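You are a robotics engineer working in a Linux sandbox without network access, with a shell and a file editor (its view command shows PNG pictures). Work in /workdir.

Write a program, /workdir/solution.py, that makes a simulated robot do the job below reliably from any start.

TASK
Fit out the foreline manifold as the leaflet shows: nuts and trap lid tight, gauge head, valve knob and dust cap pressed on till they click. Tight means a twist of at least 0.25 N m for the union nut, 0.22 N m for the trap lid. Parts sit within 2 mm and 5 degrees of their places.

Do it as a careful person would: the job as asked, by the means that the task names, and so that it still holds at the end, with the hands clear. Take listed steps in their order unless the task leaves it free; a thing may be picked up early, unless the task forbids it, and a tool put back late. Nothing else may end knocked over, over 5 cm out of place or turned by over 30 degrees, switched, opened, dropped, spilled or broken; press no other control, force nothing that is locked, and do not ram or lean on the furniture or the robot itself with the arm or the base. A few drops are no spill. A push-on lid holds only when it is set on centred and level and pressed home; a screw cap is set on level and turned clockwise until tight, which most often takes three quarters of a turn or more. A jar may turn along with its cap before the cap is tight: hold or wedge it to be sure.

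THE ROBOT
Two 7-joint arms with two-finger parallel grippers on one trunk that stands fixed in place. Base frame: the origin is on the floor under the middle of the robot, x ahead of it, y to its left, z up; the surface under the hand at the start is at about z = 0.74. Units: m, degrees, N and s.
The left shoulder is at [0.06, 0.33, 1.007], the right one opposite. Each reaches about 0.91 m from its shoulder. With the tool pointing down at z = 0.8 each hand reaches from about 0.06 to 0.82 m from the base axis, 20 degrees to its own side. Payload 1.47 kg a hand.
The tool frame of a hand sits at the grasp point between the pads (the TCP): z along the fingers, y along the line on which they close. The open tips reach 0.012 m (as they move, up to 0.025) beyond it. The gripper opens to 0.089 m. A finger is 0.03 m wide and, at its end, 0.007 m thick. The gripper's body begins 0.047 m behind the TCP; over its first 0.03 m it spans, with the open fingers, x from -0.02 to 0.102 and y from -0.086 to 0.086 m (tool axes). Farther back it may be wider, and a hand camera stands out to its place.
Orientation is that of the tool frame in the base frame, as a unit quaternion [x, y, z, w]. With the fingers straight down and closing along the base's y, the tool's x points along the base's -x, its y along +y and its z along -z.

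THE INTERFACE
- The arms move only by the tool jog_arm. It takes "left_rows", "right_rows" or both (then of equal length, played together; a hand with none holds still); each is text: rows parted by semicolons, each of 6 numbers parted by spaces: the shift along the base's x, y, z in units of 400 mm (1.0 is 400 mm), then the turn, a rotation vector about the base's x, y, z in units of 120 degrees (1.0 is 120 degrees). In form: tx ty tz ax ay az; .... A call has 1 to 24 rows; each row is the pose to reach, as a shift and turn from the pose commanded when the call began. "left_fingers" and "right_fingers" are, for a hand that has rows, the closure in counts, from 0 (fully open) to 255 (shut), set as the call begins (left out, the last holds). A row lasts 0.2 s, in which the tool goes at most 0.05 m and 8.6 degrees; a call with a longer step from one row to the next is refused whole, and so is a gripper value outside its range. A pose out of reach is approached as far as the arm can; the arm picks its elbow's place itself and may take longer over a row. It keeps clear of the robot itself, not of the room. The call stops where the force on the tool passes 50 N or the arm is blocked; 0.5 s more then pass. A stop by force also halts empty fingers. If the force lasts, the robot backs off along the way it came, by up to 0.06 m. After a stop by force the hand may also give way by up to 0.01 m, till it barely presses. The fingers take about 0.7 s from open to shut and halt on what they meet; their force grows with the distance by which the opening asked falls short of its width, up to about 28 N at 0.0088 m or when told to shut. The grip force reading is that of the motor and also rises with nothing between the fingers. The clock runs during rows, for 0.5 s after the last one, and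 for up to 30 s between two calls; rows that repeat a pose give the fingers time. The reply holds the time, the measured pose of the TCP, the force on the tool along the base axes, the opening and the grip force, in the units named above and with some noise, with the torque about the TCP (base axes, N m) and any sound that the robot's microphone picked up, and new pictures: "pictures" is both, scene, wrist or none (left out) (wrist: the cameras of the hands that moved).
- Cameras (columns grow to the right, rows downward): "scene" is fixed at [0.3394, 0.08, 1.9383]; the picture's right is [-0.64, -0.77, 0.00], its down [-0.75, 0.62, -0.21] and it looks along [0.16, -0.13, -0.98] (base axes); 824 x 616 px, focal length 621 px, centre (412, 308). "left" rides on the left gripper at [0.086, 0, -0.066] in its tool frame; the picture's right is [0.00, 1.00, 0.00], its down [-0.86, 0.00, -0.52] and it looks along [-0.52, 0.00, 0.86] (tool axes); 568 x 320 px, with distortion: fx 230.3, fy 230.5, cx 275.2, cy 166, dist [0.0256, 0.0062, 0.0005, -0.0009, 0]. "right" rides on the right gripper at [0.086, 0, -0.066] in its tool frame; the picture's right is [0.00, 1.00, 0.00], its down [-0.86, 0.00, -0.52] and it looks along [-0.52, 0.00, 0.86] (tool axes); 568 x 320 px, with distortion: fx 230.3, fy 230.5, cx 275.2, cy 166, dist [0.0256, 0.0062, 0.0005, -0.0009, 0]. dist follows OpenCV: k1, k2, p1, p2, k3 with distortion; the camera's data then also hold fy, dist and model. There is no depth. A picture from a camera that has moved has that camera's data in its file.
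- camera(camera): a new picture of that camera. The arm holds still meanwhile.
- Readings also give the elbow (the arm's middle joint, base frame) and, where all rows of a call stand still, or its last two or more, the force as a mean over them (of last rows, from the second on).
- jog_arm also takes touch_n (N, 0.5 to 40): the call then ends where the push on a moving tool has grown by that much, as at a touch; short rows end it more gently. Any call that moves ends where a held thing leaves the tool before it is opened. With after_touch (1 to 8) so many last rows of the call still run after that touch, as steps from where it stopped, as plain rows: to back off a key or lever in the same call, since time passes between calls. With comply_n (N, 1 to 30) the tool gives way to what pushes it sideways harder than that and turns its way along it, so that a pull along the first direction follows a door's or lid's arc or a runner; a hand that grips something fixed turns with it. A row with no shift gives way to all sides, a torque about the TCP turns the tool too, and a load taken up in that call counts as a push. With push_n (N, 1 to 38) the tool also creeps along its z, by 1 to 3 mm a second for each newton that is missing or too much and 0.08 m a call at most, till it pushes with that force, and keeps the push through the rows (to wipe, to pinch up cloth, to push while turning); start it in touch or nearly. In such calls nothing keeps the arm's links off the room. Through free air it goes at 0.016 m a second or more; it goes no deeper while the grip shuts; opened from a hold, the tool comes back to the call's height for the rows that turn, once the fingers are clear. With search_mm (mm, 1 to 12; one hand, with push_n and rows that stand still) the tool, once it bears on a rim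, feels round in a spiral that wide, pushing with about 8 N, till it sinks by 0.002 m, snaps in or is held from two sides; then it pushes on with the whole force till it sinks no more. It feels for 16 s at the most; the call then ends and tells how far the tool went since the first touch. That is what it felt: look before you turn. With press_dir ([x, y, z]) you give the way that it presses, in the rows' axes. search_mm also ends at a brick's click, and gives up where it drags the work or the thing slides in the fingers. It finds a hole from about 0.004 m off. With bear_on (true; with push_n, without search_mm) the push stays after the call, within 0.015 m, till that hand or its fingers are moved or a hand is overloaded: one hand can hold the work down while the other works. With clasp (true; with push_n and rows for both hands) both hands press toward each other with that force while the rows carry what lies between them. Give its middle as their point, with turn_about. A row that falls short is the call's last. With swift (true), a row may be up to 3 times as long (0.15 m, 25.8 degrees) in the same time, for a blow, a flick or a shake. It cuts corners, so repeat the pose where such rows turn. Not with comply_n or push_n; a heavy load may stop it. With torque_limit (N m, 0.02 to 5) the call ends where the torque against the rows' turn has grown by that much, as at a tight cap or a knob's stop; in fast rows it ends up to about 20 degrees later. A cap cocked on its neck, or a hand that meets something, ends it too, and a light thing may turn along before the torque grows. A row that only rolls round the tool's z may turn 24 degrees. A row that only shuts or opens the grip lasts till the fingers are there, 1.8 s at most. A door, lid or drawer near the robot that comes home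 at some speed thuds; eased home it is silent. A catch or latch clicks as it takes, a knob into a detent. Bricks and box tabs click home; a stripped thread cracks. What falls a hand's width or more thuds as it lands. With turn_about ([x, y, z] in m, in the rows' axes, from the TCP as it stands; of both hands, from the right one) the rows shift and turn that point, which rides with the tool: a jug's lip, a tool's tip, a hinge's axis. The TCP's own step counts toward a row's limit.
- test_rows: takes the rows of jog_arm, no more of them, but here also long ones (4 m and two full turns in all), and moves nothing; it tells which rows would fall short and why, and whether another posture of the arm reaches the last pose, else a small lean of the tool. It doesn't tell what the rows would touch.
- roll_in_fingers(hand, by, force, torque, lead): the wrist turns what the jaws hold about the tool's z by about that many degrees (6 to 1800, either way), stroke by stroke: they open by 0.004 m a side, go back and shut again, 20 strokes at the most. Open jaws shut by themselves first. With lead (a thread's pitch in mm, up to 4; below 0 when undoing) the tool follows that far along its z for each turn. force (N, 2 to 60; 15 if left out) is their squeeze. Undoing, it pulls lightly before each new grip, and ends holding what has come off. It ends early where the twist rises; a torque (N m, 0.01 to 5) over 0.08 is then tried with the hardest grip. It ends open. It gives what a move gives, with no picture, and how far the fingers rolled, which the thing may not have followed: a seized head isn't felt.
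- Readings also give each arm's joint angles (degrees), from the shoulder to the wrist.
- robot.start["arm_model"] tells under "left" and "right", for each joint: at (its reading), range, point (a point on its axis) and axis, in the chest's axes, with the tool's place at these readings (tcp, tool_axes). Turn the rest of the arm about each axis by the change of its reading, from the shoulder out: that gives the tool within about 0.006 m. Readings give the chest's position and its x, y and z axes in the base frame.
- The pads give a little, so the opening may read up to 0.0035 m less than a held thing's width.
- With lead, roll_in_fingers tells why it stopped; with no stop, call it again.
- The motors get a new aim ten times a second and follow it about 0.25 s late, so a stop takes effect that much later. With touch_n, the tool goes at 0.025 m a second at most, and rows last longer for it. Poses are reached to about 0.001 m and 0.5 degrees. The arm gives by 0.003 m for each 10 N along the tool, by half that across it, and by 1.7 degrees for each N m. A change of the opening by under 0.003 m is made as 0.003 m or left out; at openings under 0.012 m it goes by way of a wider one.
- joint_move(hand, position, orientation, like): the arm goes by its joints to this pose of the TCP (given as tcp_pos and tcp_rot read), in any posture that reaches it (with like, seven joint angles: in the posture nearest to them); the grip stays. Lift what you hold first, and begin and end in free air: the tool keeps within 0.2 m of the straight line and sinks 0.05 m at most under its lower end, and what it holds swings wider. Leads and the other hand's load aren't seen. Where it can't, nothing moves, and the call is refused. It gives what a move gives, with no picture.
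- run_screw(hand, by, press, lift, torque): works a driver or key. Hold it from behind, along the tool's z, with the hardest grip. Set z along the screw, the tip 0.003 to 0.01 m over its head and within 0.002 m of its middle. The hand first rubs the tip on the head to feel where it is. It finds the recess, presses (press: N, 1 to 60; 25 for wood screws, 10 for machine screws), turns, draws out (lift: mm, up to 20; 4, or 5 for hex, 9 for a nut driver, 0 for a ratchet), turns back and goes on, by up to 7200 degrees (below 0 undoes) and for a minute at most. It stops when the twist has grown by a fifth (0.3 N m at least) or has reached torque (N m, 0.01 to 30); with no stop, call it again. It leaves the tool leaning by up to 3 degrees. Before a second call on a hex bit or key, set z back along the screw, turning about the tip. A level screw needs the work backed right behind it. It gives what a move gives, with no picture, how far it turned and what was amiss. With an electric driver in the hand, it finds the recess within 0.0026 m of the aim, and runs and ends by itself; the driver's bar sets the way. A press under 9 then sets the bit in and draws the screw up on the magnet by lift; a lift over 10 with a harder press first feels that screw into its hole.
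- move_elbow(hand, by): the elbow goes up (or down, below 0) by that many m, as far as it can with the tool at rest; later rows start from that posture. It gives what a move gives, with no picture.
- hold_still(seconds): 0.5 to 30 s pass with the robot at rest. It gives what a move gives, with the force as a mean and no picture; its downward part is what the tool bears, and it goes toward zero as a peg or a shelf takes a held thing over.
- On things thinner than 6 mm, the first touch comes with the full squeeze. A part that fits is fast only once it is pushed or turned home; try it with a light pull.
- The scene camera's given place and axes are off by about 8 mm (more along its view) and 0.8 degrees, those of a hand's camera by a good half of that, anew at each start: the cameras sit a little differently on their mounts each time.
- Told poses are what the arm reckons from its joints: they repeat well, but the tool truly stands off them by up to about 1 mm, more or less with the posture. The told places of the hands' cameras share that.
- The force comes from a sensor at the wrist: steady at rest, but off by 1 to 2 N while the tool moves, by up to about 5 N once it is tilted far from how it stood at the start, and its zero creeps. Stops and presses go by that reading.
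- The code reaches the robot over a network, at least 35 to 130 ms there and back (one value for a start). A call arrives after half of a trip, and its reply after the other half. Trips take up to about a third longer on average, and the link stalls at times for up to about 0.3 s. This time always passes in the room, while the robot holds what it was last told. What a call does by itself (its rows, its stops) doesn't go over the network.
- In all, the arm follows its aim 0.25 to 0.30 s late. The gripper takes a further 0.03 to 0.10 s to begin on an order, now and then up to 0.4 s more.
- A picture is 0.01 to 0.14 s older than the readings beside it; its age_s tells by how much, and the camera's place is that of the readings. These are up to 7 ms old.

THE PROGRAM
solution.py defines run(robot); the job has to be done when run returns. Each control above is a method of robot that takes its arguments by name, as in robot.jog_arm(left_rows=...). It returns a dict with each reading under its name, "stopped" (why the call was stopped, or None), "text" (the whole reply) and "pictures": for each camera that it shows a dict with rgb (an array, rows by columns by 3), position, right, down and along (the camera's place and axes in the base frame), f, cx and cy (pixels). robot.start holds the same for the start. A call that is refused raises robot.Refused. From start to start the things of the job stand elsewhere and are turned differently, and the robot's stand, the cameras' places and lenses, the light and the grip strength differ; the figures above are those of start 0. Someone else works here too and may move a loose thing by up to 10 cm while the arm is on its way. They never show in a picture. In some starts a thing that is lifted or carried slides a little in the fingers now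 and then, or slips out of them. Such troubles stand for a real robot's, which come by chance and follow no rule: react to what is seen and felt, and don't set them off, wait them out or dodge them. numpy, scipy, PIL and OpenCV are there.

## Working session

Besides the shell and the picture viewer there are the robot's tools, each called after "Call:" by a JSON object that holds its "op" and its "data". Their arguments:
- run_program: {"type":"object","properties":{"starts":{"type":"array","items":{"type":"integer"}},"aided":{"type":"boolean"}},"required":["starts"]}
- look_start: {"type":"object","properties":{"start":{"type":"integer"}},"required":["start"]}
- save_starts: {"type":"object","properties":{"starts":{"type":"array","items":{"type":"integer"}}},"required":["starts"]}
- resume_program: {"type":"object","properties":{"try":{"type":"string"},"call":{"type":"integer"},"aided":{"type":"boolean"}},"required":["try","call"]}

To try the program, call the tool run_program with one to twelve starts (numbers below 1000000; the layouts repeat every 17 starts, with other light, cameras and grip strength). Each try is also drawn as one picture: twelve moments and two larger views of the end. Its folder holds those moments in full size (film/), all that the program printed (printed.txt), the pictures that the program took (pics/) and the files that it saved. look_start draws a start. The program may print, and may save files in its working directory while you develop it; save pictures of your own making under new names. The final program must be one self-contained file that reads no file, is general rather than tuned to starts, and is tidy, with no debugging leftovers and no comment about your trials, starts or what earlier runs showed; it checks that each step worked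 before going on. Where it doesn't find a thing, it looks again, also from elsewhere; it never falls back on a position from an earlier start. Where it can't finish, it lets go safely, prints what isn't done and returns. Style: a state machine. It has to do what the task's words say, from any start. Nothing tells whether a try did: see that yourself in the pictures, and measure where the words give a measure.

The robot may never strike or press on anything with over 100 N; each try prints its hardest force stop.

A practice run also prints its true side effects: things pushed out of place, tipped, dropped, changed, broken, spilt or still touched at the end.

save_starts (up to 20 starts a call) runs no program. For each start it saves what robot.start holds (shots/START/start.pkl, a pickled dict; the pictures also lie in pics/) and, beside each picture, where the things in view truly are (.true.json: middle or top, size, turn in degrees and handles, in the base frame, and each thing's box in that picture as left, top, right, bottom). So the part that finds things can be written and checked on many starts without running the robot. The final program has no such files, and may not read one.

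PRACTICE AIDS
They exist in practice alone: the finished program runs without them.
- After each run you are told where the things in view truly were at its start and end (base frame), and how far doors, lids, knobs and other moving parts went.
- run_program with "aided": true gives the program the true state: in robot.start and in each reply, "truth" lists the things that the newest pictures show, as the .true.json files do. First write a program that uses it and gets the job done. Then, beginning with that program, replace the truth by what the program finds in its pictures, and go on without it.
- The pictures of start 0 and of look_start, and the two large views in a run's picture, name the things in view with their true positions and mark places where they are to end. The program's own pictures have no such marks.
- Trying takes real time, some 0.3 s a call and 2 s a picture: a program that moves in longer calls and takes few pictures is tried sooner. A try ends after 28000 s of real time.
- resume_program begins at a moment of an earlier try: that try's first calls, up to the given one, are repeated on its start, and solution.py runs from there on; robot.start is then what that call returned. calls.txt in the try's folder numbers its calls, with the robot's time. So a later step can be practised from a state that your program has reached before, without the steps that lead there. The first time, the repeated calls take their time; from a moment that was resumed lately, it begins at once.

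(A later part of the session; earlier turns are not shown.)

```bash
cd /workdir/dev; cat src/e_arm.py src/f_plan.py
```

```text
# ---------------------------------------------------------------- the arms

STILL = (np.zeros(3), np.zeros(3))
CAMERA = np.array([0.0864, 0.0, -0.0656])


class Trouble(Exception):
    """A step did not go as it should."""


class Dropped(Trouble):
    """The part has left the fingers."""


@dataclass(eq=False)
class Pose:
    """A place of the TCP. The yaw is the bearing of the camera; the fingers tilt toward it."""
    position: np.ndarray
    yaw: float
    tilt: float = 0.0

    @property
    def axes(self):
        return Rotation.from_euler("yz", [-self.tilt, self.yaw], degrees=True).as_matrix() * [1, -1, -1]

    def shifted(self, shift):
        return replace(self, position=self.position + shift)

    def at_height(self, height):
        return self.shifted(UP * (height - self.position[2]))

    def carry(self, points):
        return points @ self.axes.T + self.position

    def holding(self, load):
        return Body(load.kind, self.carry(load.base), self.axes @ load.axis)


class Arm:
    """One arm with its gripper and camera. Its twist is the yaw against the way the arm points."""
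    STRETCH, WRIST_BACK, WRIST_ASIDE = 0.636, 0.247, 0.076

    def __init__(self, robot, side, readings):
        model = robot.start["arm_model"][side]
        self.robot, self.side, self.readings = robot, side, readings
        self.shoulder = np.add(readings["chest position"], model["point"][1])
        self.sense = -np.sign(np.dot(model["axis"][6], model["tool_axes"][2]))
        self.correction = np.zeros(6)
        self.rims = {}
        self.load, self.load_width = None, 0.0
        self.clicked = False

    def read(self, name):
        return np.array(self.readings[f"{self.side}_{name}"], float)

    @property
    def position(self):
        return self.read("tcp_pos")

    @property
    def axes(self):
        return Rotation.from_quat(self.read("tcp_rot")).as_matrix()

    @property
    def pose(self):
        camera = self.axes[:, 0]
        tilt = float(np.degrees(np.arcsin(camera[2])))
        return Pose(self.position, bearing(camera), tilt if abs(tilt) > 2 else 0.0)

    @property
    def opening(self):
        return float(self.read("grip_width"))

    @property
    def wrist_angle(self):
        return float(self.sense * self.read("joint angles")[6])

    @property
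    def held(self):
        """The part in the fingers, in the base frame."""
        return Body(self.load.kind, self.position + self.axes @ self.load.base, self.axes @ self.load.axis)

    def take_up(self, body):
        self.load = Body(body.kind, (body.base - self.position) @ self.axes, body.axis @ self.axes)
        self.load_width = self.opening

    def aim(self, point):
        return bearing(point - self.shoulder)

    def twist(self, pose):
        return wrap(pose.yaw - self.aim(pose.position))

    def stretch(self, pose):
        """How far from the shoulder the wrist is at this pose."""
        along = pose.axes[:, 2]
        back = self.shoulder - pose.position + along * self.WRIST_BACK
        return float(np.hypot(back @ along, np.linalg.norm(np.cross(back, along)) - self.WRIST_ASIDE))

    def reaches(self, pose):
        return 0.11 < self.stretch(pose) < self.STRETCH and abs(self.twist(pose)) <= 150

    def within_reach(self, point, twist):
        """The upright pose nearest to a point that the arm reaches."""
        aim, radius = self.aim(point), max(apart(point, self.shoulder), 0.25)
        while True:
            pose = Pose(np.append(self.shoulder[:2] + heading(aim) * radius, point[2]), aim + twist)
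            if self.stretch(pose) < self.STRETCH - 0.01:
                return pose
            radius -= 0.01

    def forearm(self, pose):
        """Points under the forearm, as low as it can hang at this pose."""
        wrist = pose.position - self.WRIST_BACK * pose.axes[:, 2]
        line = wrist + np.outer(np.linspace(0, 0.5, 12), self.shoulder - wrist)
        side = np.append(heading(self.aim(wrist) + 90), 0)
        return np.concatenate([line - UP * 0.075 + side * k for k in (-0.045, 0, 0.045)])

    def blocks(self):
        """Boxes round the whole arm."""
        elbow, wrist = self.read("elbow"), self.position - 0.26 * self.axes[:, 2]
        return [box_between(self.shoulder - 0.2 * UP, self.shoulder, 0.07),
                box_between(self.shoulder, elbow, 0.08), box_between(elbow, wrist, 0.1),
                Block(self.position, self.axes, (-0.06, -0.095, -0.3), (0.125, 0.095, 0.03))]

    def look(self):
        self.send([STILL], pictures="wrist")
        picture = dict(self.readings["pictures"][self.side], position=self.position + self.axes @ CAMERA)
        return View(picture, self.correction, finger_blocks(self.position, self.axes, self.opening, 1.2 * MM))

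    def note(self, reply):
        self.readings.update(reply)
        self.clicked |= any(line.startswith("heard") and ("snap" in line or "click" in line)
                            for line in reply["text"].splitlines())
        if self.load and self.opening < self.load_width / 2:
            raise Dropped(f"the {self.load.kind} left the fingers")
        return reply["stopped"]

    def send(self, steps, opening=None, **options):
        """Runs rows of a shift and a rotation vector from here; returns why they stopped, if they did."""
        rows = "; ".join(" ".join(f"{v:.6f}" for v in (*np.divide(shift, 0.4), *np.divide(turn, 120)))
                         for shift, turn in steps)
        options[f"{self.side}_rows"] = rows
        if opening is not None:
            options[f"{self.side}_fingers"] = int(np.clip(round((0.0887 - opening) / 0.000349), 0, 255))
        return self.note(self.robot.jog_arm(**options))

    def step_to(self, pose):
        turn = Rotation.from_matrix(pose.axes @ self.axes.T).as_rotvec(degrees=True)
        return pose.position - self.position, turn

    def set_fingers(self, opening):
        self.send([STILL], opening)

    def let_go(self, opening):
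        self.load = None
        self.set_fingers(opening)

    def slide(self, pose, pace=0.04, **options):
        """Goes straight to a pose nearby, by `pace` a row; returns why it stopped, if it did."""
        shift, turn = self.step_to(pose)
        count = max(int(np.linalg.norm(shift) / pace), int(np.linalg.norm(turn) / 8)) + 1
        shares = np.linspace(0, 1, min(count, 23) + 1)[1:].tolist() + [1.0] * (pace > 5 * MM)
        return self.send([(shift * share, turn * share) for share in shares], **options)

    def go(self, pose, pace=0.04, **options):
        stopped = self.slide(pose, pace, **options)
        if stopped:
            raise Trouble(f"the {self.side} hand was stopped: {stopped}")

    def path(self, start, goal, shares):
        """Poses along a straight way that bends round the shoulder and keeps the wrist off its stops."""
        first = self.twist(start)
        first += 360 * round((self.wrist_angle - first) / 360)
        poses = []
        for share in shares:
            position = start.position + share * (goal.position - start.position)
            least = min(0.24, apart(start.position, self.shoulder), apart(goal.position, self.shoulder))
            radius = max(apart(position, self.shoulder), least)
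            position[:2] = self.shoulder[:2] + heading(self.aim(position)) * radius
            yaw = self.aim(position) + first + share * (self.twist(goal) - first)
            poses.append(Pose(position, yaw, start.tilt + share * (goal.tilt - start.tilt)))
        return poses

    def swing(self, goal, opening=None):
        """Goes along the path to a pose, in free air."""
        start, shares = self.pose, np.linspace(0, 1, 120)
        fine = self.path(start, goal, shares)
        effort = np.cumsum([0] + [max(np.linalg.norm(b.position - a.position) / 0.04,
                                      np.hypot(wrap(b.yaw - a.yaw), b.tilt - a.tilt) / 7) + 1e-6
                                  for a, b in zip(fine, fine[1:])])
        poses = self.path(start, goal, np.interp(np.linspace(0, effort[-1], int(effort[-1]) + 2)[1:], effort, shares))
        for first in range(0, len(poses), 22):
            stage = poses[first:first + 22]
            stopped = self.send([self.step_to(pose) for pose in stage + stage[-1:]], opening)
            shift, turn = self.step_to(stage[-1])
            if stopped or np.linalg.norm(shift) > 6 * MM or np.linalg.norm(turn) > 4:
                raise Trouble(f"the {self.side} hand did not get there: {stopped or 'out of reach'}")

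    def raise_elbow(self):
        """Brings the elbow back over the line from the shoulder to the wrist, if it has swung aside."""
        wrist = self.position - self.WRIST_BACK * self.axes[:, 2]
        aside = (self.read("elbow") - self.shoulder)[:2] @ heading(self.aim(wrist) + 90)
        if abs(aside) > 0.11:
            self.note(self.robot.move_elbow(hand=self.side, by=0.2))
            dev("ELBOW", round(aside, 3), self.read("elbow"), self.read("joint angles"), round((self.read("elbow") - self.shoulder)[:2] @ heading(self.aim(wrist) + 90), 3))  #dev

    def roll(self, angle, pace=22.0, sink=0.0, **options):
        """Turns the tool about its own axis; a positive angle is anticlockwise from above."""
        axis, count = -self.axes[:, 2], min(24, int(abs(angle) / pace) + 1)
        return self.send([(-axis * sink * k / count, axis * angle * k / count)
                          for k in range(1, count + 1)], **options)

    def feel_down(self, pose, beyond=3 * MM):
        """Comes down on something that should be touched at this pose; returns whether it was."""
        if self.position[2] > pose.position[2] + 4.5 * MM:
            if self.slide(pose.shifted(UP * 3.5 * MM), 5 * MM, touch_n=4):
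                return True
        return bool(self.slide(pose.shifted(-UP * beyond), MM, touch_n=3))

    def push(self, pose, limit, enough=lambda force: False):
        """Pushes from a light touch down toward a pose, giving way sideways; then eases off.

        It ends at a limit of force, or at a force that is enough. Returns the height that the TCP got to.
        """
        wound, calm = np.zeros(3), self.read("wrist_force")
        for _ in range(60):
            before, force = self.position, self.read("wrist_force") - calm
            shift, turn = self.step_to(pose)
            dev("PUSH", force.round(1), (shift * 1e3).round(1), (wound * 1e3).round(1), self.clicked)  #dev
            if force[2] > limit or shift[2] > -0.3 * MM or wound[2] < -0.035 or enough(force[2]):
                break
            shift = np.append((0.6 * shift[:2] + 0.12 * MM * force[:2]).clip(-MM, MM), -1.5 * MM)
            if self.send([(shift, turn / 2)]):
                wound = np.zeros(3)
                break
            wound += shift - (self.position - before)
        height = float(self.position[2])
        self.send([(-wound * share, np.zeros(3)) for share in (0.33, 0.67, 1, 1)])
        return height


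# ---------------------------------------------------------------- grips and free ways

@dataclass(frozen=True)
class Hold:
    """The band by which a part is taken: its width, and its lower and upper edge over the part's bottom."""
    width: float
    low: float
    high: float


HOLDS = {kind: Hold(*np.multiply(band, MM)) for kind, band in {
    "drying cartridge": (12.7, 36.5, 46), "small ring": (34.7, 2.5, 8), "large ring": (48.0, 2.5, 8),
    "gauge tube": (23.8, 12, 40), "valve housing": (23.8, 12, 35), "blanking stopper": (19.6, 10, 31),
    "hose nozzle": (23.7, 10, 29), "union nut": (51.0, 7, 24), "trap lid": (57.4, 7, 25),
    "gauge head": (39.1, 10, 36), "valve knob": (34.0, 3, 15), "dust cap": (20.5, 5, 22)}.items()}
PAD = 0.015
HOVER = 0.062


def tip_drop(opening, tilt):
    """How far under the TCP the lowest corner of a finger is."""
    across, along = heading(tilt)
    return tip_reach(opening) * across + PAD * abs(along)


def grip_pose(body, yaw, tilt):
    """The pose in which the shut fingers hold an upright part by its band."""
    hold, (cos, sin) = HOLDS[body.kind], heading(tilt)
    behind = min(PAD * cos, 0.25 * (hold.high - hold.low) * cos / max(sin, 1e-6))
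    low = hold.low - (MM if tilt else 0)
    corner = body.base + np.append(-behind * heading(yaw), low)
    pose = Pose(corner, yaw, tilt)
    return pose.shifted(pose.axes @ [PAD, 0, -tip_reach(hold.width)])


def girth(kind):
    """The longest straight wall of a part, by which it is taken when it is not upright."""
    shape = SHAPES[kind]
    wall = shape.runs[:, 1].argmax()
    radius, low = shape.corners[wall]
    return Hold(2 * radius, low, low + shape.runs[wall, 1])


@lru_cache(maxsize=None)
def pinch(kind, lean, tilts):
    """Where an upset part's bottom has to be in the tool's frame to be held well at these tilts of the tool.

    The lean, at the first tilt, is toward the camera. The pads stay off the bench and off a flange.
    """
    hold, tip = girth(kind), tip_reach(girth(kind).width)
    frames = [Pose(np.zeros(3), 0.0, tilt).axes for tilt in tilts]
    axis = np.array([heading(lean)[1], 0, heading(lean)[0]]) @ frames[0]
    pad = Block(np.zeros(3), np.eye(3), (-PAD, 0, tip - 0.036), (PAD, 1e-6, tip)).skin(3 * MM)
    band, best = np.outer(np.linspace(hold.low, hold.high, 25), axis), (3 * MM, None)
    for x, back in itertools.product(np.arange(-20, 21) * MM, np.arange(-8, 26) * MM):
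        body = Body(kind, np.array([x, 0, tip - back]) - band[12], axis)
        along, line = (pad - body.base) @ axis, body.base + band
        aside = np.linalg.norm(pad - body.base - np.outer(along, axis), axis=1)
        over = min(((pad - body.base) @ frame[2]).min() + body.extent(-frame[2]) for frame in frames)
        flange = hold.low > 0 and ((along < hold.low + 2 * MM) & (aside < body.shape.radius)).any()
        depth = np.minimum(PAD - np.abs(line[:, 0]), tip - line[:, 2]).clip(0, 5 * MM) / (5 * MM)
        worth = depth.mean() * (hold.high - hold.low) + 0.3 * min(over, 5 * MM) - 0.02 * abs(x)
        if over > 2 * MM and not flange and worth > best[0]:
            best = worth, body.base
    return best[1]


def setting_pose(load, spot, yaw, tilt):
    """The pose in which a part in the fingers rests on a spot."""
    pose = Pose(np.zeros(3), yaw, tilt)
    return pose.shifted(spot - pose.holding(load).foot)


def skin_of(opening, load=None):
    """Points on the hand and on the part in it, in the tool's frame."""
    points = hand_skin(round(opening, 3))
    if load is None:
        return points
    rings = [circle(load.shape.radius, 16) + UP * z for z in (0, load.shape.height)]
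    return np.concatenate([points, np.concatenate(rings) @ load.frame.T + load.base])


class Terrain:
    """What the hand has to keep clear of. Beyond the work area low things may stand unseen."""

    def __init__(self, manifold, leaflet, area, bodies):
        self.manifold, self.leaflet, self.area = manifold, leaflet, area
        posts = []
        for body in bodies:
            shape = body.shape
            if not body.upright:
                posts.append((*body.middle[:2], body.spread, body.top))
                continue
            upper = shape.corners[shape.corners[:, 1] > shape.wall, 0].max(initial=0.0)
            posts += [(*body.base[:2], shape.radius, body.base[2] + shape.wall),
                      (*body.base[:2], upper, body.base[2] + shape.height)]
        self.posts = np.array(posts)
        self.screens = manifold.blocks()[:1] + [box_round(body, 0) for body in bodies if body.top > BENCH + 0.04]

    def clearance(self, points):
        """The least distance from any of the points to anything but the bench itself."""
        points = points[points[:, 2] < BENCH + 0.3]
        if not len(points):
            return 1.0
        sheet = (points - self.leaflet.origin) @ self.leaflet.axes
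        gaps = [np.max([-sheet[:, 0], np.abs(sheet[:, 1]) - Leaflet.HALF,
                        points[:, 2] - BENCH - 0.27], 0).min() - 4 * MM]
        points = points[points[:, 2] < BENCH + 0.16]
        if len(points):
            for block in self.manifold.blocks():
                local = (points - block.origin) @ block.axes
                outside = np.maximum(np.maximum(block.low - local, local - block.high), 0)
                gaps.append(np.linalg.norm(outside, axis=1).min())
            within = 0.09 - (points[:, :2] @ self.area[:, :2].T + self.area[:, 2]).max(1)
            gaps.append(np.maximum(np.maximum(within, points[:, 2] - BENCH - 0.11), 6 * MM).min())
            near = ((self.posts[:, :2] > points[:, :2].min(0) - 0.06)
                    & (self.posts[:, :2] < points[:, :2].max(0) + 0.06)).all(1)
            for x, y, radius, top in self.posts[near]:
                low = points[points[:, 2] < top + 0.03]
                aside = np.maximum(np.hypot(low[:, 0] - x, low[:, 1] - y) - radius, 0)
                gaps.append(np.hypot(aside, np.maximum(low[:, 2] - top, 0)).min(initial=1.0))
        return float(min(gaps))


@dataclass(eq=False)
class Grip:
    """A way for an arm to take a part off the bench. To turn the part over, it sets it down at `then`."""
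    arm: Arm
    body: Body
    pose: Pose
    width: float
    opening: float = 0.0
    then: Pose = None
    clearance: float = 0.0
    cost: float = 0.0

    @property
    def above(self):
        """The pose over it with the finger tips higher than any loose part."""
        return self.pose.at_height(BENCH + HOVER + tip_drop(self.opening, self.pose.tilt))

    @property
    def low_down(self):
        """Whether the tips come so near the bench that they feel for it first."""
        return not self.body.upright or HOLDS[self.body.kind].low < 0.02


def hidden_share(body, pose, terrain):
    """How much of a part the manifold hides from the camera of a hand at this pose."""
    points = body.middle + np.concatenate([circle(body.shape.radius, 8) + UP * z * body.shape.height
                                           for z in (-0.4, 0.2)])
    return float(np.any([block.hides(points, pose.carry(CAMERA)) for block in terrain.screens], 0).mean())


def try_grip(arm, body, terrain, yaw, tilt, *later_tilt):
    """The best grip at this yaw and tilt, or None where the arm cannot make one."""
    if body.upright:
        plain = Grip(arm, body, grip_pose(body, yaw, tilt), HOLDS[body.kind].width)
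    else:
        lean = round(body.lean) * (1 if body.axis[:2] @ heading(yaw) >= 0 else -1)
        base, pose = pinch(body.kind, lean, (round(tilt), *later_tilt)), Pose(body.base, yaw, tilt)
        if base is None:
            return None
        plain = Grip(arm, body, pose.shifted(-pose.axes @ base), girth(body.kind).width)
        if later_tilt:
            plain.then = setting_pose(Body(body.kind, base, body.axis @ pose.axes), body.foot, yaw, *later_tilt)
    wide = 2 * body.shape.radius if plain.low_down else plain.width
    turned, found = [plain.then] * len(later_tilt), []
    if not all(arm.reaches(pose.shifted(UP * rise)) for pose in [plain.pose, *turned] for rise in (0, 0.08)):
        return None
    asides = (0, 7 * MM, -7 * MM) if tilt == 0 and not body.lying else (0,)
    for aside, play in itertools.product(asides, (0.016, 0.009)):
        grip = replace(plain, pose=plain.pose.shifted(plain.pose.axes[:, 0] * aside), opening=wide + play)
        lowest = grip.pose.at_height(BENCH + tip_drop(grip.opening, tilt)) if grip.low_down else grip.pose
        grip.clearance = min(terrain.clearance(np.concatenate([pose.carry(skin_of(grip.opening)),
                                                               arm.forearm(pose)]))
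                             for pose in [lowest, *turned])
        if grip.clearance > 2.5 * MM:
            grip.cost = (60 * MM / min(grip.clearance, 0.016) + 0.3 * abs(tilt) * (not later_tilt)
                         + max(abs(arm.twist(grip.pose)) - 110, 0) / 12 + abs(wrap(yaw - arm.pose.yaw)) / 120
                         + 1.5 * (play < 0.012) + 5 * bool(aside))
            found.append(grip)
        if grip.clearance > 8 * MM:
            break
    return min(found, key=lambda grip: grip.cost, default=None)


def grips(arm, body, terrain, tilts):
    """The ways to take a part at the least tilt that allows a good one, the best first."""
    found, aim = [], arm.aim(body.middle)
    for tilt in tilts:
        twists = wrap(bearing(body.axis) - aim + np.array([0, 180])) if body.lying else np.arange(-140, 141, 10)
        widest = 148 if abs(tilt) <= 10 else 60 if tilt <= 45 else 20
        found += filter(None, (try_grip(arm, body, terrain, aim + twist, tilt)
                               for twist in twists if abs(twist) <= widest))
        if any(grip.clearance > 8 * MM for grip in found):
            break
    return sorted(found, key=lambda grip: grip.cost)


def turning_grips(arm, body, terrain):
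    """The ways to turn an upset part toward upright where it lies, by tilting the hand in the arm's plane."""
    found, aim = [], arm.aim(body.middle)
    for sense, turn, least in itertools.product((1, -1), (90, 75), (-10, -20, -30)):
        yaw = bearing(sense * body.axis) if body.lying else aim
        if (abs(wrap(yaw - aim)) < 20 and apart(body.middle, arm.shoulder) > 0.4
                and least + turn <= 65 and (turn == 90 or body.lean - turn < 30)):
            grip = try_grip(arm, body, terrain, yaw, *(least, least + turn)[::sense])
            if grip:
                grip.cost += (90 - turn) / 8
                found.append(grip)
    return sorted(found, key=lambda grip: grip.cost)


def viewpoints(grip, terrain):
    """Poses from which to look at a part before taking it, the best first.

    The camera measures best across its view, and the fingers centre the part along the other
    way. So a part that is to go straight to its port is best seen from the side.
    """
    arm, found = grip.arm, []
    over = Pose(grip.body.foot + UP * (HOVER + tip_reach(grip.opening)), grip.pose.yaw)
    for turn, rise in itertools.product((90, -90, 0, 45, -45), (0, 0.03, 0.06)):
        pose = replace(over, yaw=over.yaw + turn).shifted(UP * rise)
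        if (arm.reaches(pose.shifted(UP * 0.02)) and turn not in [entry[1] for entry in found]
                and terrain.clearance(pose.carry(skin_of(grip.opening))) > 8 * MM):
            askew = abs(turn) / 90 if grip.body.lying else 1 - abs(turn) / 90
            found.append((3 * askew + 30 * rise + 10 * hidden_share(grip.body, pose, terrain)
                          + abs(arm.twist(pose) - arm.wrist_angle) / 200, turn, pose))
    return [entry[2] for entry in sorted(found, key=lambda entry: entry[0])[:2]] + [grip.above]


def travel(arm, goal, terrain, opening=None):
    """Takes the hand to a pose in free air: up as far as need be, across and down."""
    start = arm.pose
    skin = skin_of(max(arm.opening, opening or 0.0), arm.load)
    skin = skin[skin[:, 2] > (-0.13 if max(start.tilt, goal.tilt) < 30 else -0.3)]
    count = int(apart(start.position, goal.position) / 0.015 + abs(arm.twist(goal) - arm.wrist_angle) / 8
                + abs(goal.tilt - start.tilt) / 8) + 2
    way = np.concatenate([pose.at_height(0.0).carry(skin)
                          for pose in arm.path(start, goal, np.linspace(0, 1, count))])
    height = max(BENCH + 0.06 - way[:, 2].min(), min(start.position[2], goal.position[2]))
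    while terrain.clearance(way + UP * height) < (0.016 if arm.load else 0.01) and height < BENCH + 0.33:
        height += 0.008
    if start.position[2] < height - 2 * MM:
        arm.go(start.at_height(height))
    arm.swing(goal.at_height(max(height, goal.position[2])), opening)
    arm.raise_elbow()
    if np.linalg.norm(arm.position - goal.position) > 2 * MM:
        arm.go(goal, 0.03)


# ---------------------------------------------------------------- camera calibration

def bore_marks(view, manifold, search):
    """Where the middles of the small ports' rims show in a view."""
    marks = []
    for port in SMALL_PORTS:
        socket = manifold.socket(port)
        rim = socket.base + UP * socket.shape.height
        if view.sees(rim + circle(0.015, 8)).all() and view.pixel_size(rim) < 2.6 * MM:
            body, quality = fit_edges(view, socket, LEVEL * 3 * MM, search)
            if quality > 0.3:
                marks.append((view, port, view.project(body.base + UP * body.shape.height)))
    return marks


def adjust(marks, manifold, camera_doubt, manifold_doubt):
    """The camera's correction and the manifold's place that agree best with the marks."""
    doubts = np.concatenate([np.repeat(camera_doubt, 3), manifold_doubt])

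    def solution(x):
        values = x * doubts
        return values[:6], Manifold(manifold.origin + values[6:9], manifold.angle + values[9])

    def misses(x):
        correction, placed = solution(x)
        for view in {mark[0] for mark in marks}:
            view.correct(correction)
        return np.concatenate([(view.project(placed.at(0, PORTS[port], RIM)) - pixel) / 0.4
                               for view, port, pixel in marks] + [x])

    x = least_squares(misses, np.zeros(10), loss="soft_l1", f_scale=2.0).x
    return (*solution(x), 0.4 * float(np.median(np.abs(misses(x)[:-10]))) if marks else np.inf)
```

```bash
cd /workdir/dev; sed -n 1,400p src/g_job.py
```

```text
# ---------------------------------------------------------------- the job

@dataclass(frozen=True)
class Fit:
    """Heights of a part's bottom over the rim of its port, and how it is made fast.

    It meets its mate at `entry` if it is off centre. It is on once it has passed `on`, comes to
    rest at `seat` and ends at `home`. The finger tips feel its top when they are open by `span`.
    """
    entry: float
    on: float
    seat: float
    home: float
    span: float = 0.0
    torque: float = 0.0
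    clicks: bool = False
    snug: bool = False

    @property
    def pressed(self):
        return self.clicks or self.snug

    def is_on(self, depth):
        return self.home - 2.5 * MM < depth < self.on


def fit(*heights, **fastening):
    return Fit(*np.multiply(heights, MM), **fastening)


FITS = {
    "drying cartridge": fit(0, -8, -8, -34, snug=True),
    "small ring": fit(0, -1.4, -3, -3), "large ring": fit(0, -1.4, -3, -3, 28),
    "gauge tube": fit(8, 5.9, 5, 5), "valve housing": fit(8, 5.9, 5, 5),
    "blanking stopper": fit(8, 5.9, 5, 5), "hose nozzle": fit(8, 5.9, 5, 5),
    "union nut": fit(0.3, -0.9, -2.5, -9, 34, torque=0.25),
    "trap lid": fit(0.3, -0.9, -2.5, -9, torque=0.22),
    "gauge head": fit(56.5, 55, 54, 47, clicks=True),
    "valve knob": fit(50.7, 46.5, 43.3, 41.8, clicks=True),
    "dust cap": fit(56, 48, 37, 35.6, clicks=True),
}
LEAFLET_STEPS = (
    (2, "drying cartridge", "trap"),
    (3, "large ring", "trap"), *((3, "small ring", port) for port in SMALL_PORTS),
    (4, "gauge tube", "gauge"), (4, "valve housing", "vent"),
    (4, "blanking stopper", "spare"), (4, "hose nozzle", "pump"),
    (5, "trap lid", "trap"), *((5, "union nut", port) for port in SMALL_PORTS),
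    (6, "gauge head", "gauge"), (6, "valve knob", "vent"), (6, "dust cap", "pump"),
)
TILTS = tuple(range(0, 66, 5))
PITCH = 2.2 * MM
TRIES = 30


@dataclass(eq=False)
class Task:
    """One part for one port. Its body is the part once it is on; `fast` is screwed or pressed home."""
    step: int
    kind: str
    port: str
    body: Body = None
    fast: bool = False
    done: bool = False
    tries: int = 0
    misfits: int = 0

    def __str__(self):
        return f"{self.kind} on the {self.port} port"


class Job:
    """The state machine. Each state is a method that returns the next one, or None at the end."""

    def __init__(self, robot):
        readings = dict(robot.start)
        self.robot = robot
        self.arms = [Arm(robot, side, readings) for side in ("right", "left")]
        self.tasks = [Task(*entry) for entry in LEAFLET_STEPS]
        self.manifold = self.leaflet = self.first_scene = None
        self.scene_marks, self.scene_correction = [], np.zeros(6)
        self.loose, self.footprint = [], []
        self.upset, self.lookouts, self.spurned = set(), {}, []
        self.stems = {}
        self.arm, self.task, self.grip, self.relay = None, self.tasks[0], None, False

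    def run(self, first=None):
        state = self.find_work
        state = first or state  #dev
        while state and self.task.tries <= TRIES:
            dev("STATE", state.__name__, self.task, self.arm and self.arm.side)  #dev
            try:
                state = state()
            except (Trouble, self.robot.Refused) as trouble:
                print(f"setback: {trouble}")
                state = self.recover(trouble)
        self.finish()

    # ------------------------------------------------------------ what is known

    @property
    def open_tasks(self):
        return [task for task in self.tasks if not task.done]

    def on_port(self, task, depth):
        socket = self.manifold.socket(task.port)
        return Body(task.kind, socket.base + UP * (socket.shape.height + depth))

    def built(self, finished=False):
        """The ports with what is on them now, or with what will be on them in the end."""
        return ([self.manifold.socket(port) for port in PORTS]
                + [task.body or self.on_port(task, FITS[task.kind].home)
                   for task in self.tasks if task.body or finished])

    def stack_top(self, port):
        return max([self.manifold.socket(port).top]
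                   + [task.body.top for task in self.tasks if task.port == port and task.body])

    def doubt_port(self, port):
        """Has the last part on a port examined again, unless it is fast."""
        for task in [task for task in self.tasks if task.port == port and task.body][-1:]:
            task.done = task.done and task.fast

    def work_area(self):
        """The edges of the part of the bench that is known to hold only things of the job."""
        corners = [self.manifold.at(x, y, 0) for x in (-0.1, 0.1) for y in (-0.21, 0.21)]
        corners += self.footprint + [s.body.foot for s in self.loose if s.worth > 1.05]
        return ConvexHull(np.array(corners)[:, :2]).equations

    def loose_but(self, body):
        return [s for s in self.loose if body is None or apart(s.body.middle, body.middle) > 0.012]

    def terrain(self, without=None, finished=False):
        loose = [s.body for s in self.loose_but(without)]
        return Terrain(self.manifold, self.leaflet, self.work_area(), self.built(finished) + loose)

    def in_zone(self, points):
        local = (points - self.manifold.origin) @ level_axes(self.manifold.angle)
        return (np.abs(local[..., 0] - 0.01) < 0.34) & (np.abs(local[..., 1]) < 0.56)

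    def scene(self):
        """A picture of the scene with the arms out of its way."""
        eye = np.array(self.robot.start["pictures"]["scene"]["position"])
        floor = disc_grid(np.array([0.5, 0.0, BENCH]), 0.35, 0.03)
        for arm in self.arms:
            self.park(arm)
        hidden = {arm: np.any([block.hides(floor, eye) for block in arm.blocks()], 0).mean()
                  for arm in self.arms}
        dev("HIDDEN", list(hidden.values()))  #dev
        if max(hidden.values()) > 0.25:
            self.park(max(hidden, key=hidden.get), -55)
        picture = self.robot.camera(camera="scene")["pictures"]["scene"]
        return View(picture, self.scene_correction, [block for arm in self.arms for block in arm.blocks()])

    def survey(self, view, middle, radius, extra=()):
        """Brings the list of loose parts up to date within a circle; returns what the view shows there."""
        blocks = self.manifold.blocks() + self.leaflet.blocks()
        bench = Bench(view, self.in_zone, blocks + [box_round(body) for body in [*self.built(), *extra]])
        places = disc_grid(np.append(middle[:2], BENCH), radius, 4 * MM)
        places = places[self.in_zone(places) & view.inside(view.project(places))]
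        within = [s for s in self.loose if apart(s.body.middle, middle) < radius - 0.01]
        known = [s.body for s in within if view.pixel_size(s.body.middle) < CLOSE_PIXEL]
        shown = [s for s in within if bench.share_shown(s.body) > 0.8]
        seen = bench.parts(places, dict.fromkeys(task.kind for task in self.tasks if not task.body),
                           self.upset, known)
        dev("SEEN", [(s.body.kind, s.body.foot[:2].round(4).tolist(), round(s.body.lean), round(s.colours, 2), round(s.edges, 2), round(s.share, 2)) for s in seen])  #dev
        better = [new for new in seen if not any(touching(new.body, old.body) and new.share < min(0.8, old.share)
                                                 for old in self.loose)]
        gone = [old for old in shown if not any(touching(new.body, old.body) for new in seen)]
        self.loose = better + [old for old in self.loose
                               if old not in gone and not any(touching(new.body, old.body) for new in better)]
        return seen

    def wanted(self, kind):
        return [task for task in self.tasks if task.kind == kind and not task.body]

    def sightings(self, kind):
        """The likeliest loose parts of a kind, no more than are still wanted."""
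        found = sorted((s for s in self.loose if s.body.kind == kind), key=lambda s: -s.worth)
        return [s.body for s in found[:len(self.wanted(kind))]]

    def lose(self, body):
        """Forgets where a part was, and has it sought from there outward."""
        self.loose = self.loose_but(body)
        self.lookouts[body.kind] = ([(body.middle, twist) for twist in (0, 130, -130)]
                                    + self.round_of_lookouts(body.middle))

    def round_of_lookouts(self, first):
        """Spots to look at with a twist of the hand for each; None stands for the scene camera."""
        spots = [self.manifold.at(x, y, 0) for x in (-0.16, 0.05) for y in np.linspace(-0.4, 0.4, 5)]
        twist = (20, 130, -70, -130, 70)[self.task.tries % 5]
        return [None] + [(spot, twist) for spot in sorted(spots, key=lambda spot: apart(spot, first))]

    # ------------------------------------------------------------ moves that several states use

    def park(self, arm, outward=55):
        aim = outward * np.sign(arm.shoulder[1])
        spot = arm.shoulder + np.append(0.27 * heading(aim), 0.07)
        if np.linalg.norm(arm.position - spot) > 0.02:
            goal = Pose(spot, aim + np.clip(arm.wrist_angle, -90, 90))
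            if self.leaflet:
                travel(arm, goal, self.terrain())
            else:
                arm.swing(goal)

    def use(self, arm):
        for other in self.arms:
            if other is not arm:
                self.park(other)
        self.arm = arm

    def port_yaw(self, point):
        """The yaw at a port: the fingers close across the manifold, clear of the next ports."""
        twists = wrap(self.manifold.angle + np.array([90, -90]) - self.arm.aim(point))
        costs = np.abs(twists) + 1000 * (np.abs(twists) > 135) + np.abs(twists - self.arm.wrist_angle)
        return self.arm.aim(point) + twists[costs.argmin()]

    def serves(self, arm, port):
        """Whether an arm works at a port: with ease, or because the other one is no nearer."""
        stretches = {one: one.stretch(Pose(self.manifold.at(0, PORTS[port], 0.17), 0.0)) for one in self.arms}
        return stretches[arm] < max(0.615, min(stretches.values()) + 0.004)

    def servers(self, port):
        return [arm for arm in self.arms if port in arm.rims]

    # ------------------------------------------------------------ states: finding the work

    def find_work(self):
        views = [self.scene()]
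        manifold, contrast = find_manifold(views[0])
        lookouts = [(arm, y, twist) for twist in (140, -100) for y in (0.1, 0.35) for arm in self.arms]
        while contrast < 0.9 and lookouts:
            arm, y, twist = lookouts.pop(0)
            self.use(arm)
            arm.swing(arm.within_reach(np.array([0.5, y * np.sign(arm.shoulder[1]), BENCH + 0.32]), twist))
            views.append(arm.look())
            manifold, contrast = max((manifold, contrast), find_manifold(views[-1]), key=lambda pair: pair[1])
        if contrast < 0.6:
            print("the manifold is not to be seen")
            return None
        self.manifold, self.leaflet = manifold, find_leaflet(views, manifold)
        dev("MANIFOLD", manifold, contrast, self.leaflet)  #dev
        self.first_scene, self.scene_marks = views[0], bore_marks(views[0], manifold, 4 * MM)
        return self.calibrate

    def calibrate(self):
        """Learns how each camera sits, and where each hand finds the rims of its ports."""
        for arm in sorted(self.arms, key=lambda arm: apart(arm.shoulder, self.manifold.origin)):
            if not arm.rims and any(self.serves(arm, port) for port in PORTS):
                self.calibrate_arm(arm)
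        for port in PORTS:
            if not self.servers(port):
                print(f"no hand reaches the {port} port")
                return None
        self.scene_correction = adjust(self.scene_marks, self.manifold, (0.007, 0.008), [1e-5] * 4)[0]
        self.first_scene.correct(self.scene_correction)
        self.leaflet = find_leaflet([self.first_scene], self.manifold)
        dev("LEAFLET", self.leaflet, self.scene_correction)  #dev
        self.survey(self.first_scene, self.manifold.origin, 0.66)
        self.footprint = [s.body.foot for s in self.loose if s.worth > 1.05]
        return self.choose

    def calibrate_arm(self, arm):
        self.use(arm)
        nearest = min(SMALL_PORTS, key=lambda port: apart(self.manifold.socket(port).base, arm.shoulder))
        anchor = self.manifold.at(0, np.clip(PORTS[nearest], -0.1, 0.02), 0.19 + 0.02 * (self.task.tries % 3))
        doubt, views, marks = (0.004, 0.006), [], []
        for twist in np.array([110, 0, -110]) * (1 if arm.wrist_angle > 0 else -1):
            travel(arm, arm.within_reach(anchor, twist), self.terrain(), 0.085)
            views.append(arm.look())
            guess, contrast = find_manifold(views[-1], self.manifold)
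            if contrast > 0.45:
                marks += bore_marks(views[-1], guess, 5 * MM)
        correction, placed, miss = adjust(marks, self.manifold, doubt, (0.02, 0.02, 0.001, 1.5))
        dev("CAL1", arm.side, len(marks), miss, correction, placed)  #dev
        if len(marks) < 4 or miss > 1:
            raise Trouble(f"the {arm.side} camera does not show the ports clearly")
        self.manifold = Manifold(np.append(placed.origin[:2], BENCH), placed.angle)
        felt = {port: self.feel_port(port) for port in PORTS if self.serves(arm, port)}
        rise = np.mean([height - self.manifold.socket(port).top for port, (_, height) in felt.items()])
        placed = Manifold(self.manifold.origin + UP * rise, placed.angle)
        views += [view for pair, _ in felt.values() for view in pair]
        for search in (5 * MM, 2.5 * MM, 2.5 * MM):
            for view in views:
                view.correct(correction)
            marks = [mark for view in views for mark in bore_marks(view, placed, search)]
            correction, placed, miss = adjust(marks, placed, doubt, (0.005, 0.005, 0.0001, 0.5))
        for port, (pair, height) in felt.items():
            socket = placed.socket(port)
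            fits = [fit_edges(view, socket, LEVEL * 2 * MM, 2 * MM) for view in pair]
            clear = min(quality for _, quality in fits) > 0.25
            middle = np.mean([body.base for body, _ in fits], 0) if clear else socket.base
            arm.rims[port] = np.append(middle[:2], height)
            dev("PORT", port, arm.rims[port], [(((b.base - socket.base)[:2] * 1e3).round(2).tolist(), round(q, 2)) for b, q in fits])  #dev
        dev("CAL2", arm.side, len(marks), miss, correction, placed)  #dev
        arm.correction = correction
        self.manifold = Manifold(np.append(placed.origin[:2], BENCH), placed.angle)

    def feel_port(self, port):
        """Views of a port from two opposite sides, whose errors cancel, and the felt height of its rim."""
        arm, socket = self.arm, self.manifold.socket(port)
        top, opening = np.append(socket.base[:2], socket.top), 2 * socket.shape.radius - 0.013
        pose = Pose(top + UP * 0.06, arm.aim(top) + (90 if arm.wrist_angle > 0 else -90))
        travel(arm, pose, self.terrain(), 0.07)
        views = [arm.look()]
        arm.roll(-2 * arm.twist(pose))
        views.append(arm.look())
        touch = Pose(top + UP * tip_reach(opening), arm.pose.yaw)
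        arm.go(touch.shifted(UP * 0.008), 0.015, opening=opening)
        if not arm.feel_down(touch, 4 * MM):
            raise Trouble(f"the rim of the {port} port is not where it seemed")
        return views, arm.position[2] - tip_reach(arm.opening)

    # ------------------------------------------------------------ states: choosing and finding a part

    def onward_grips(self, task, body, terrain):
        """The grips that bring a part on: straight to its port, or toward upright if it is upset."""
        if body.upright:
            return [grip for arm in self.servers(task.port) for grip in grips(arm, body, terrain, [0])]
        return [grip for arm in self.arms for grip in turning_grips(arm, body, terrain)]

    def price(self, grip):
        failures = sum(arm is grip.arm and apart(pose.position, grip.pose.position) < 0.03
                       and abs(wrap(pose.yaw - grip.pose.yaw)) < 35 for arm, pose in self.spurned)
        return grip.cost + 3 * (grip.arm is not self.arm) + 30 * (not grip.arm.rims) + 12 * failures

    def relays(self, task, body):
        """Options of price, task, grip and whether the part is set down on the bench again."""
        terrain = self.terrain(body)
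        return [(self.price(grip) + 15, task, grip, True)
                for arm in self.arms for grip in grips(arm, body, terrain, TILTS)]

    def step_options(self, tasks):
        """The options for the parts of one step, as far as the first task that has a good one."""
        options = []
        for task in tasks:
            for body in self.sightings(task.kind):
                way = 10 * apart(body.middle, self.manifold.socket(task.port).base)
                found = [(self.price(grip), task, grip, not body.upright)
                         for grip in self.onward_grips(task, body, self.terrain(body))]
                if not any(option[0] < 18 for option in found):
                    found += self.relays(task, body)
                options += [(price + way, *rest) for price, *rest in found]
            if any(option[0] < 12 for option in options):
                break
        return options

    def early_options(self):
        """The options for fetching a part that the fitted manifold would shut in."""
        for task in self.open_tasks:
            for body in self.sightings(task.kind) * (task.tries < 2):
                terrain = self.terrain(body, finished=True)
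                if not any(grip.clearance > 7 * MM
                           for arm in self.arms for grip in grips(arm, body, terrain, TILTS)):
                    options = self.relays(task, body)
                    if options:
                        return options
        return []

    def clearing_options(self, body):
        """The options for moving away the parts that stand next to one."""
        return [option for task in self.open_tasks for other in self.sightings(task.kind)
                if 0 < apart(other.middle, body.middle) < 0.085 for option in self.relays(task, other)]

    def choose(self):
        """Picks the next part of the leaflet's present step, and the hand and grip for it."""
        checkpoint(self)  #dev
        if not self.open_tasks:
            return None
        for self.task in self.open_tasks:
            if self.task.body:
                return self.examine
        tasks = [task for task in self.open_tasks if task.step == self.open_tasks[0].step]
        for self.task in tasks:
            if len(self.sightings(self.task.kind)) < len(self.wanted(self.task.kind)):
                return self.search
        body = self.sightings(self.task.kind)[0]
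        before_fittings = tasks[0].step == 4 and len(tasks) == len(SMALL_PORTS)
        options = ((before_fittings and self.early_options()) or self.step_options(tasks)
                   or self.clearing_options(body))
        if not options:
            self.lose(body)
            raise Trouble(f"no hand can get at the {body.kind}")
        _, self.task, self.grip, self.relay = min(options, key=lambda option: option[0])
        self.task.tries += 1
        dev("CHOSE", self.task, self.grip.arm.side, self.grip.body.foot.round(4), "lean %.0f yaw %.0f tilt %.0f clr %.1f cost %.1f" % (self.grip.body.lean, self.grip.pose.yaw, self.grip.pose.tilt, self.grip.clearance * 1e3, self.grip.cost), "relay" * self.relay, self.grip.then and self.grip.then.tilt)  #dev
        return self.approach

    def search(self):
        """Looks for a missing part from the next lookout."""
        kind, origin = self.task.kind, self.manifold.origin
        lookouts = self.lookouts.setdefault(kind, self.round_of_lookouts(origin))
        if not lookouts:
            del self.lookouts[kind]
            self.upset.add(kind)
            self.task.tries += 5
            raise Trouble(f"the {kind} is not to be seen")
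        lookout = lookouts.pop(0)
        if lookout is None:
```

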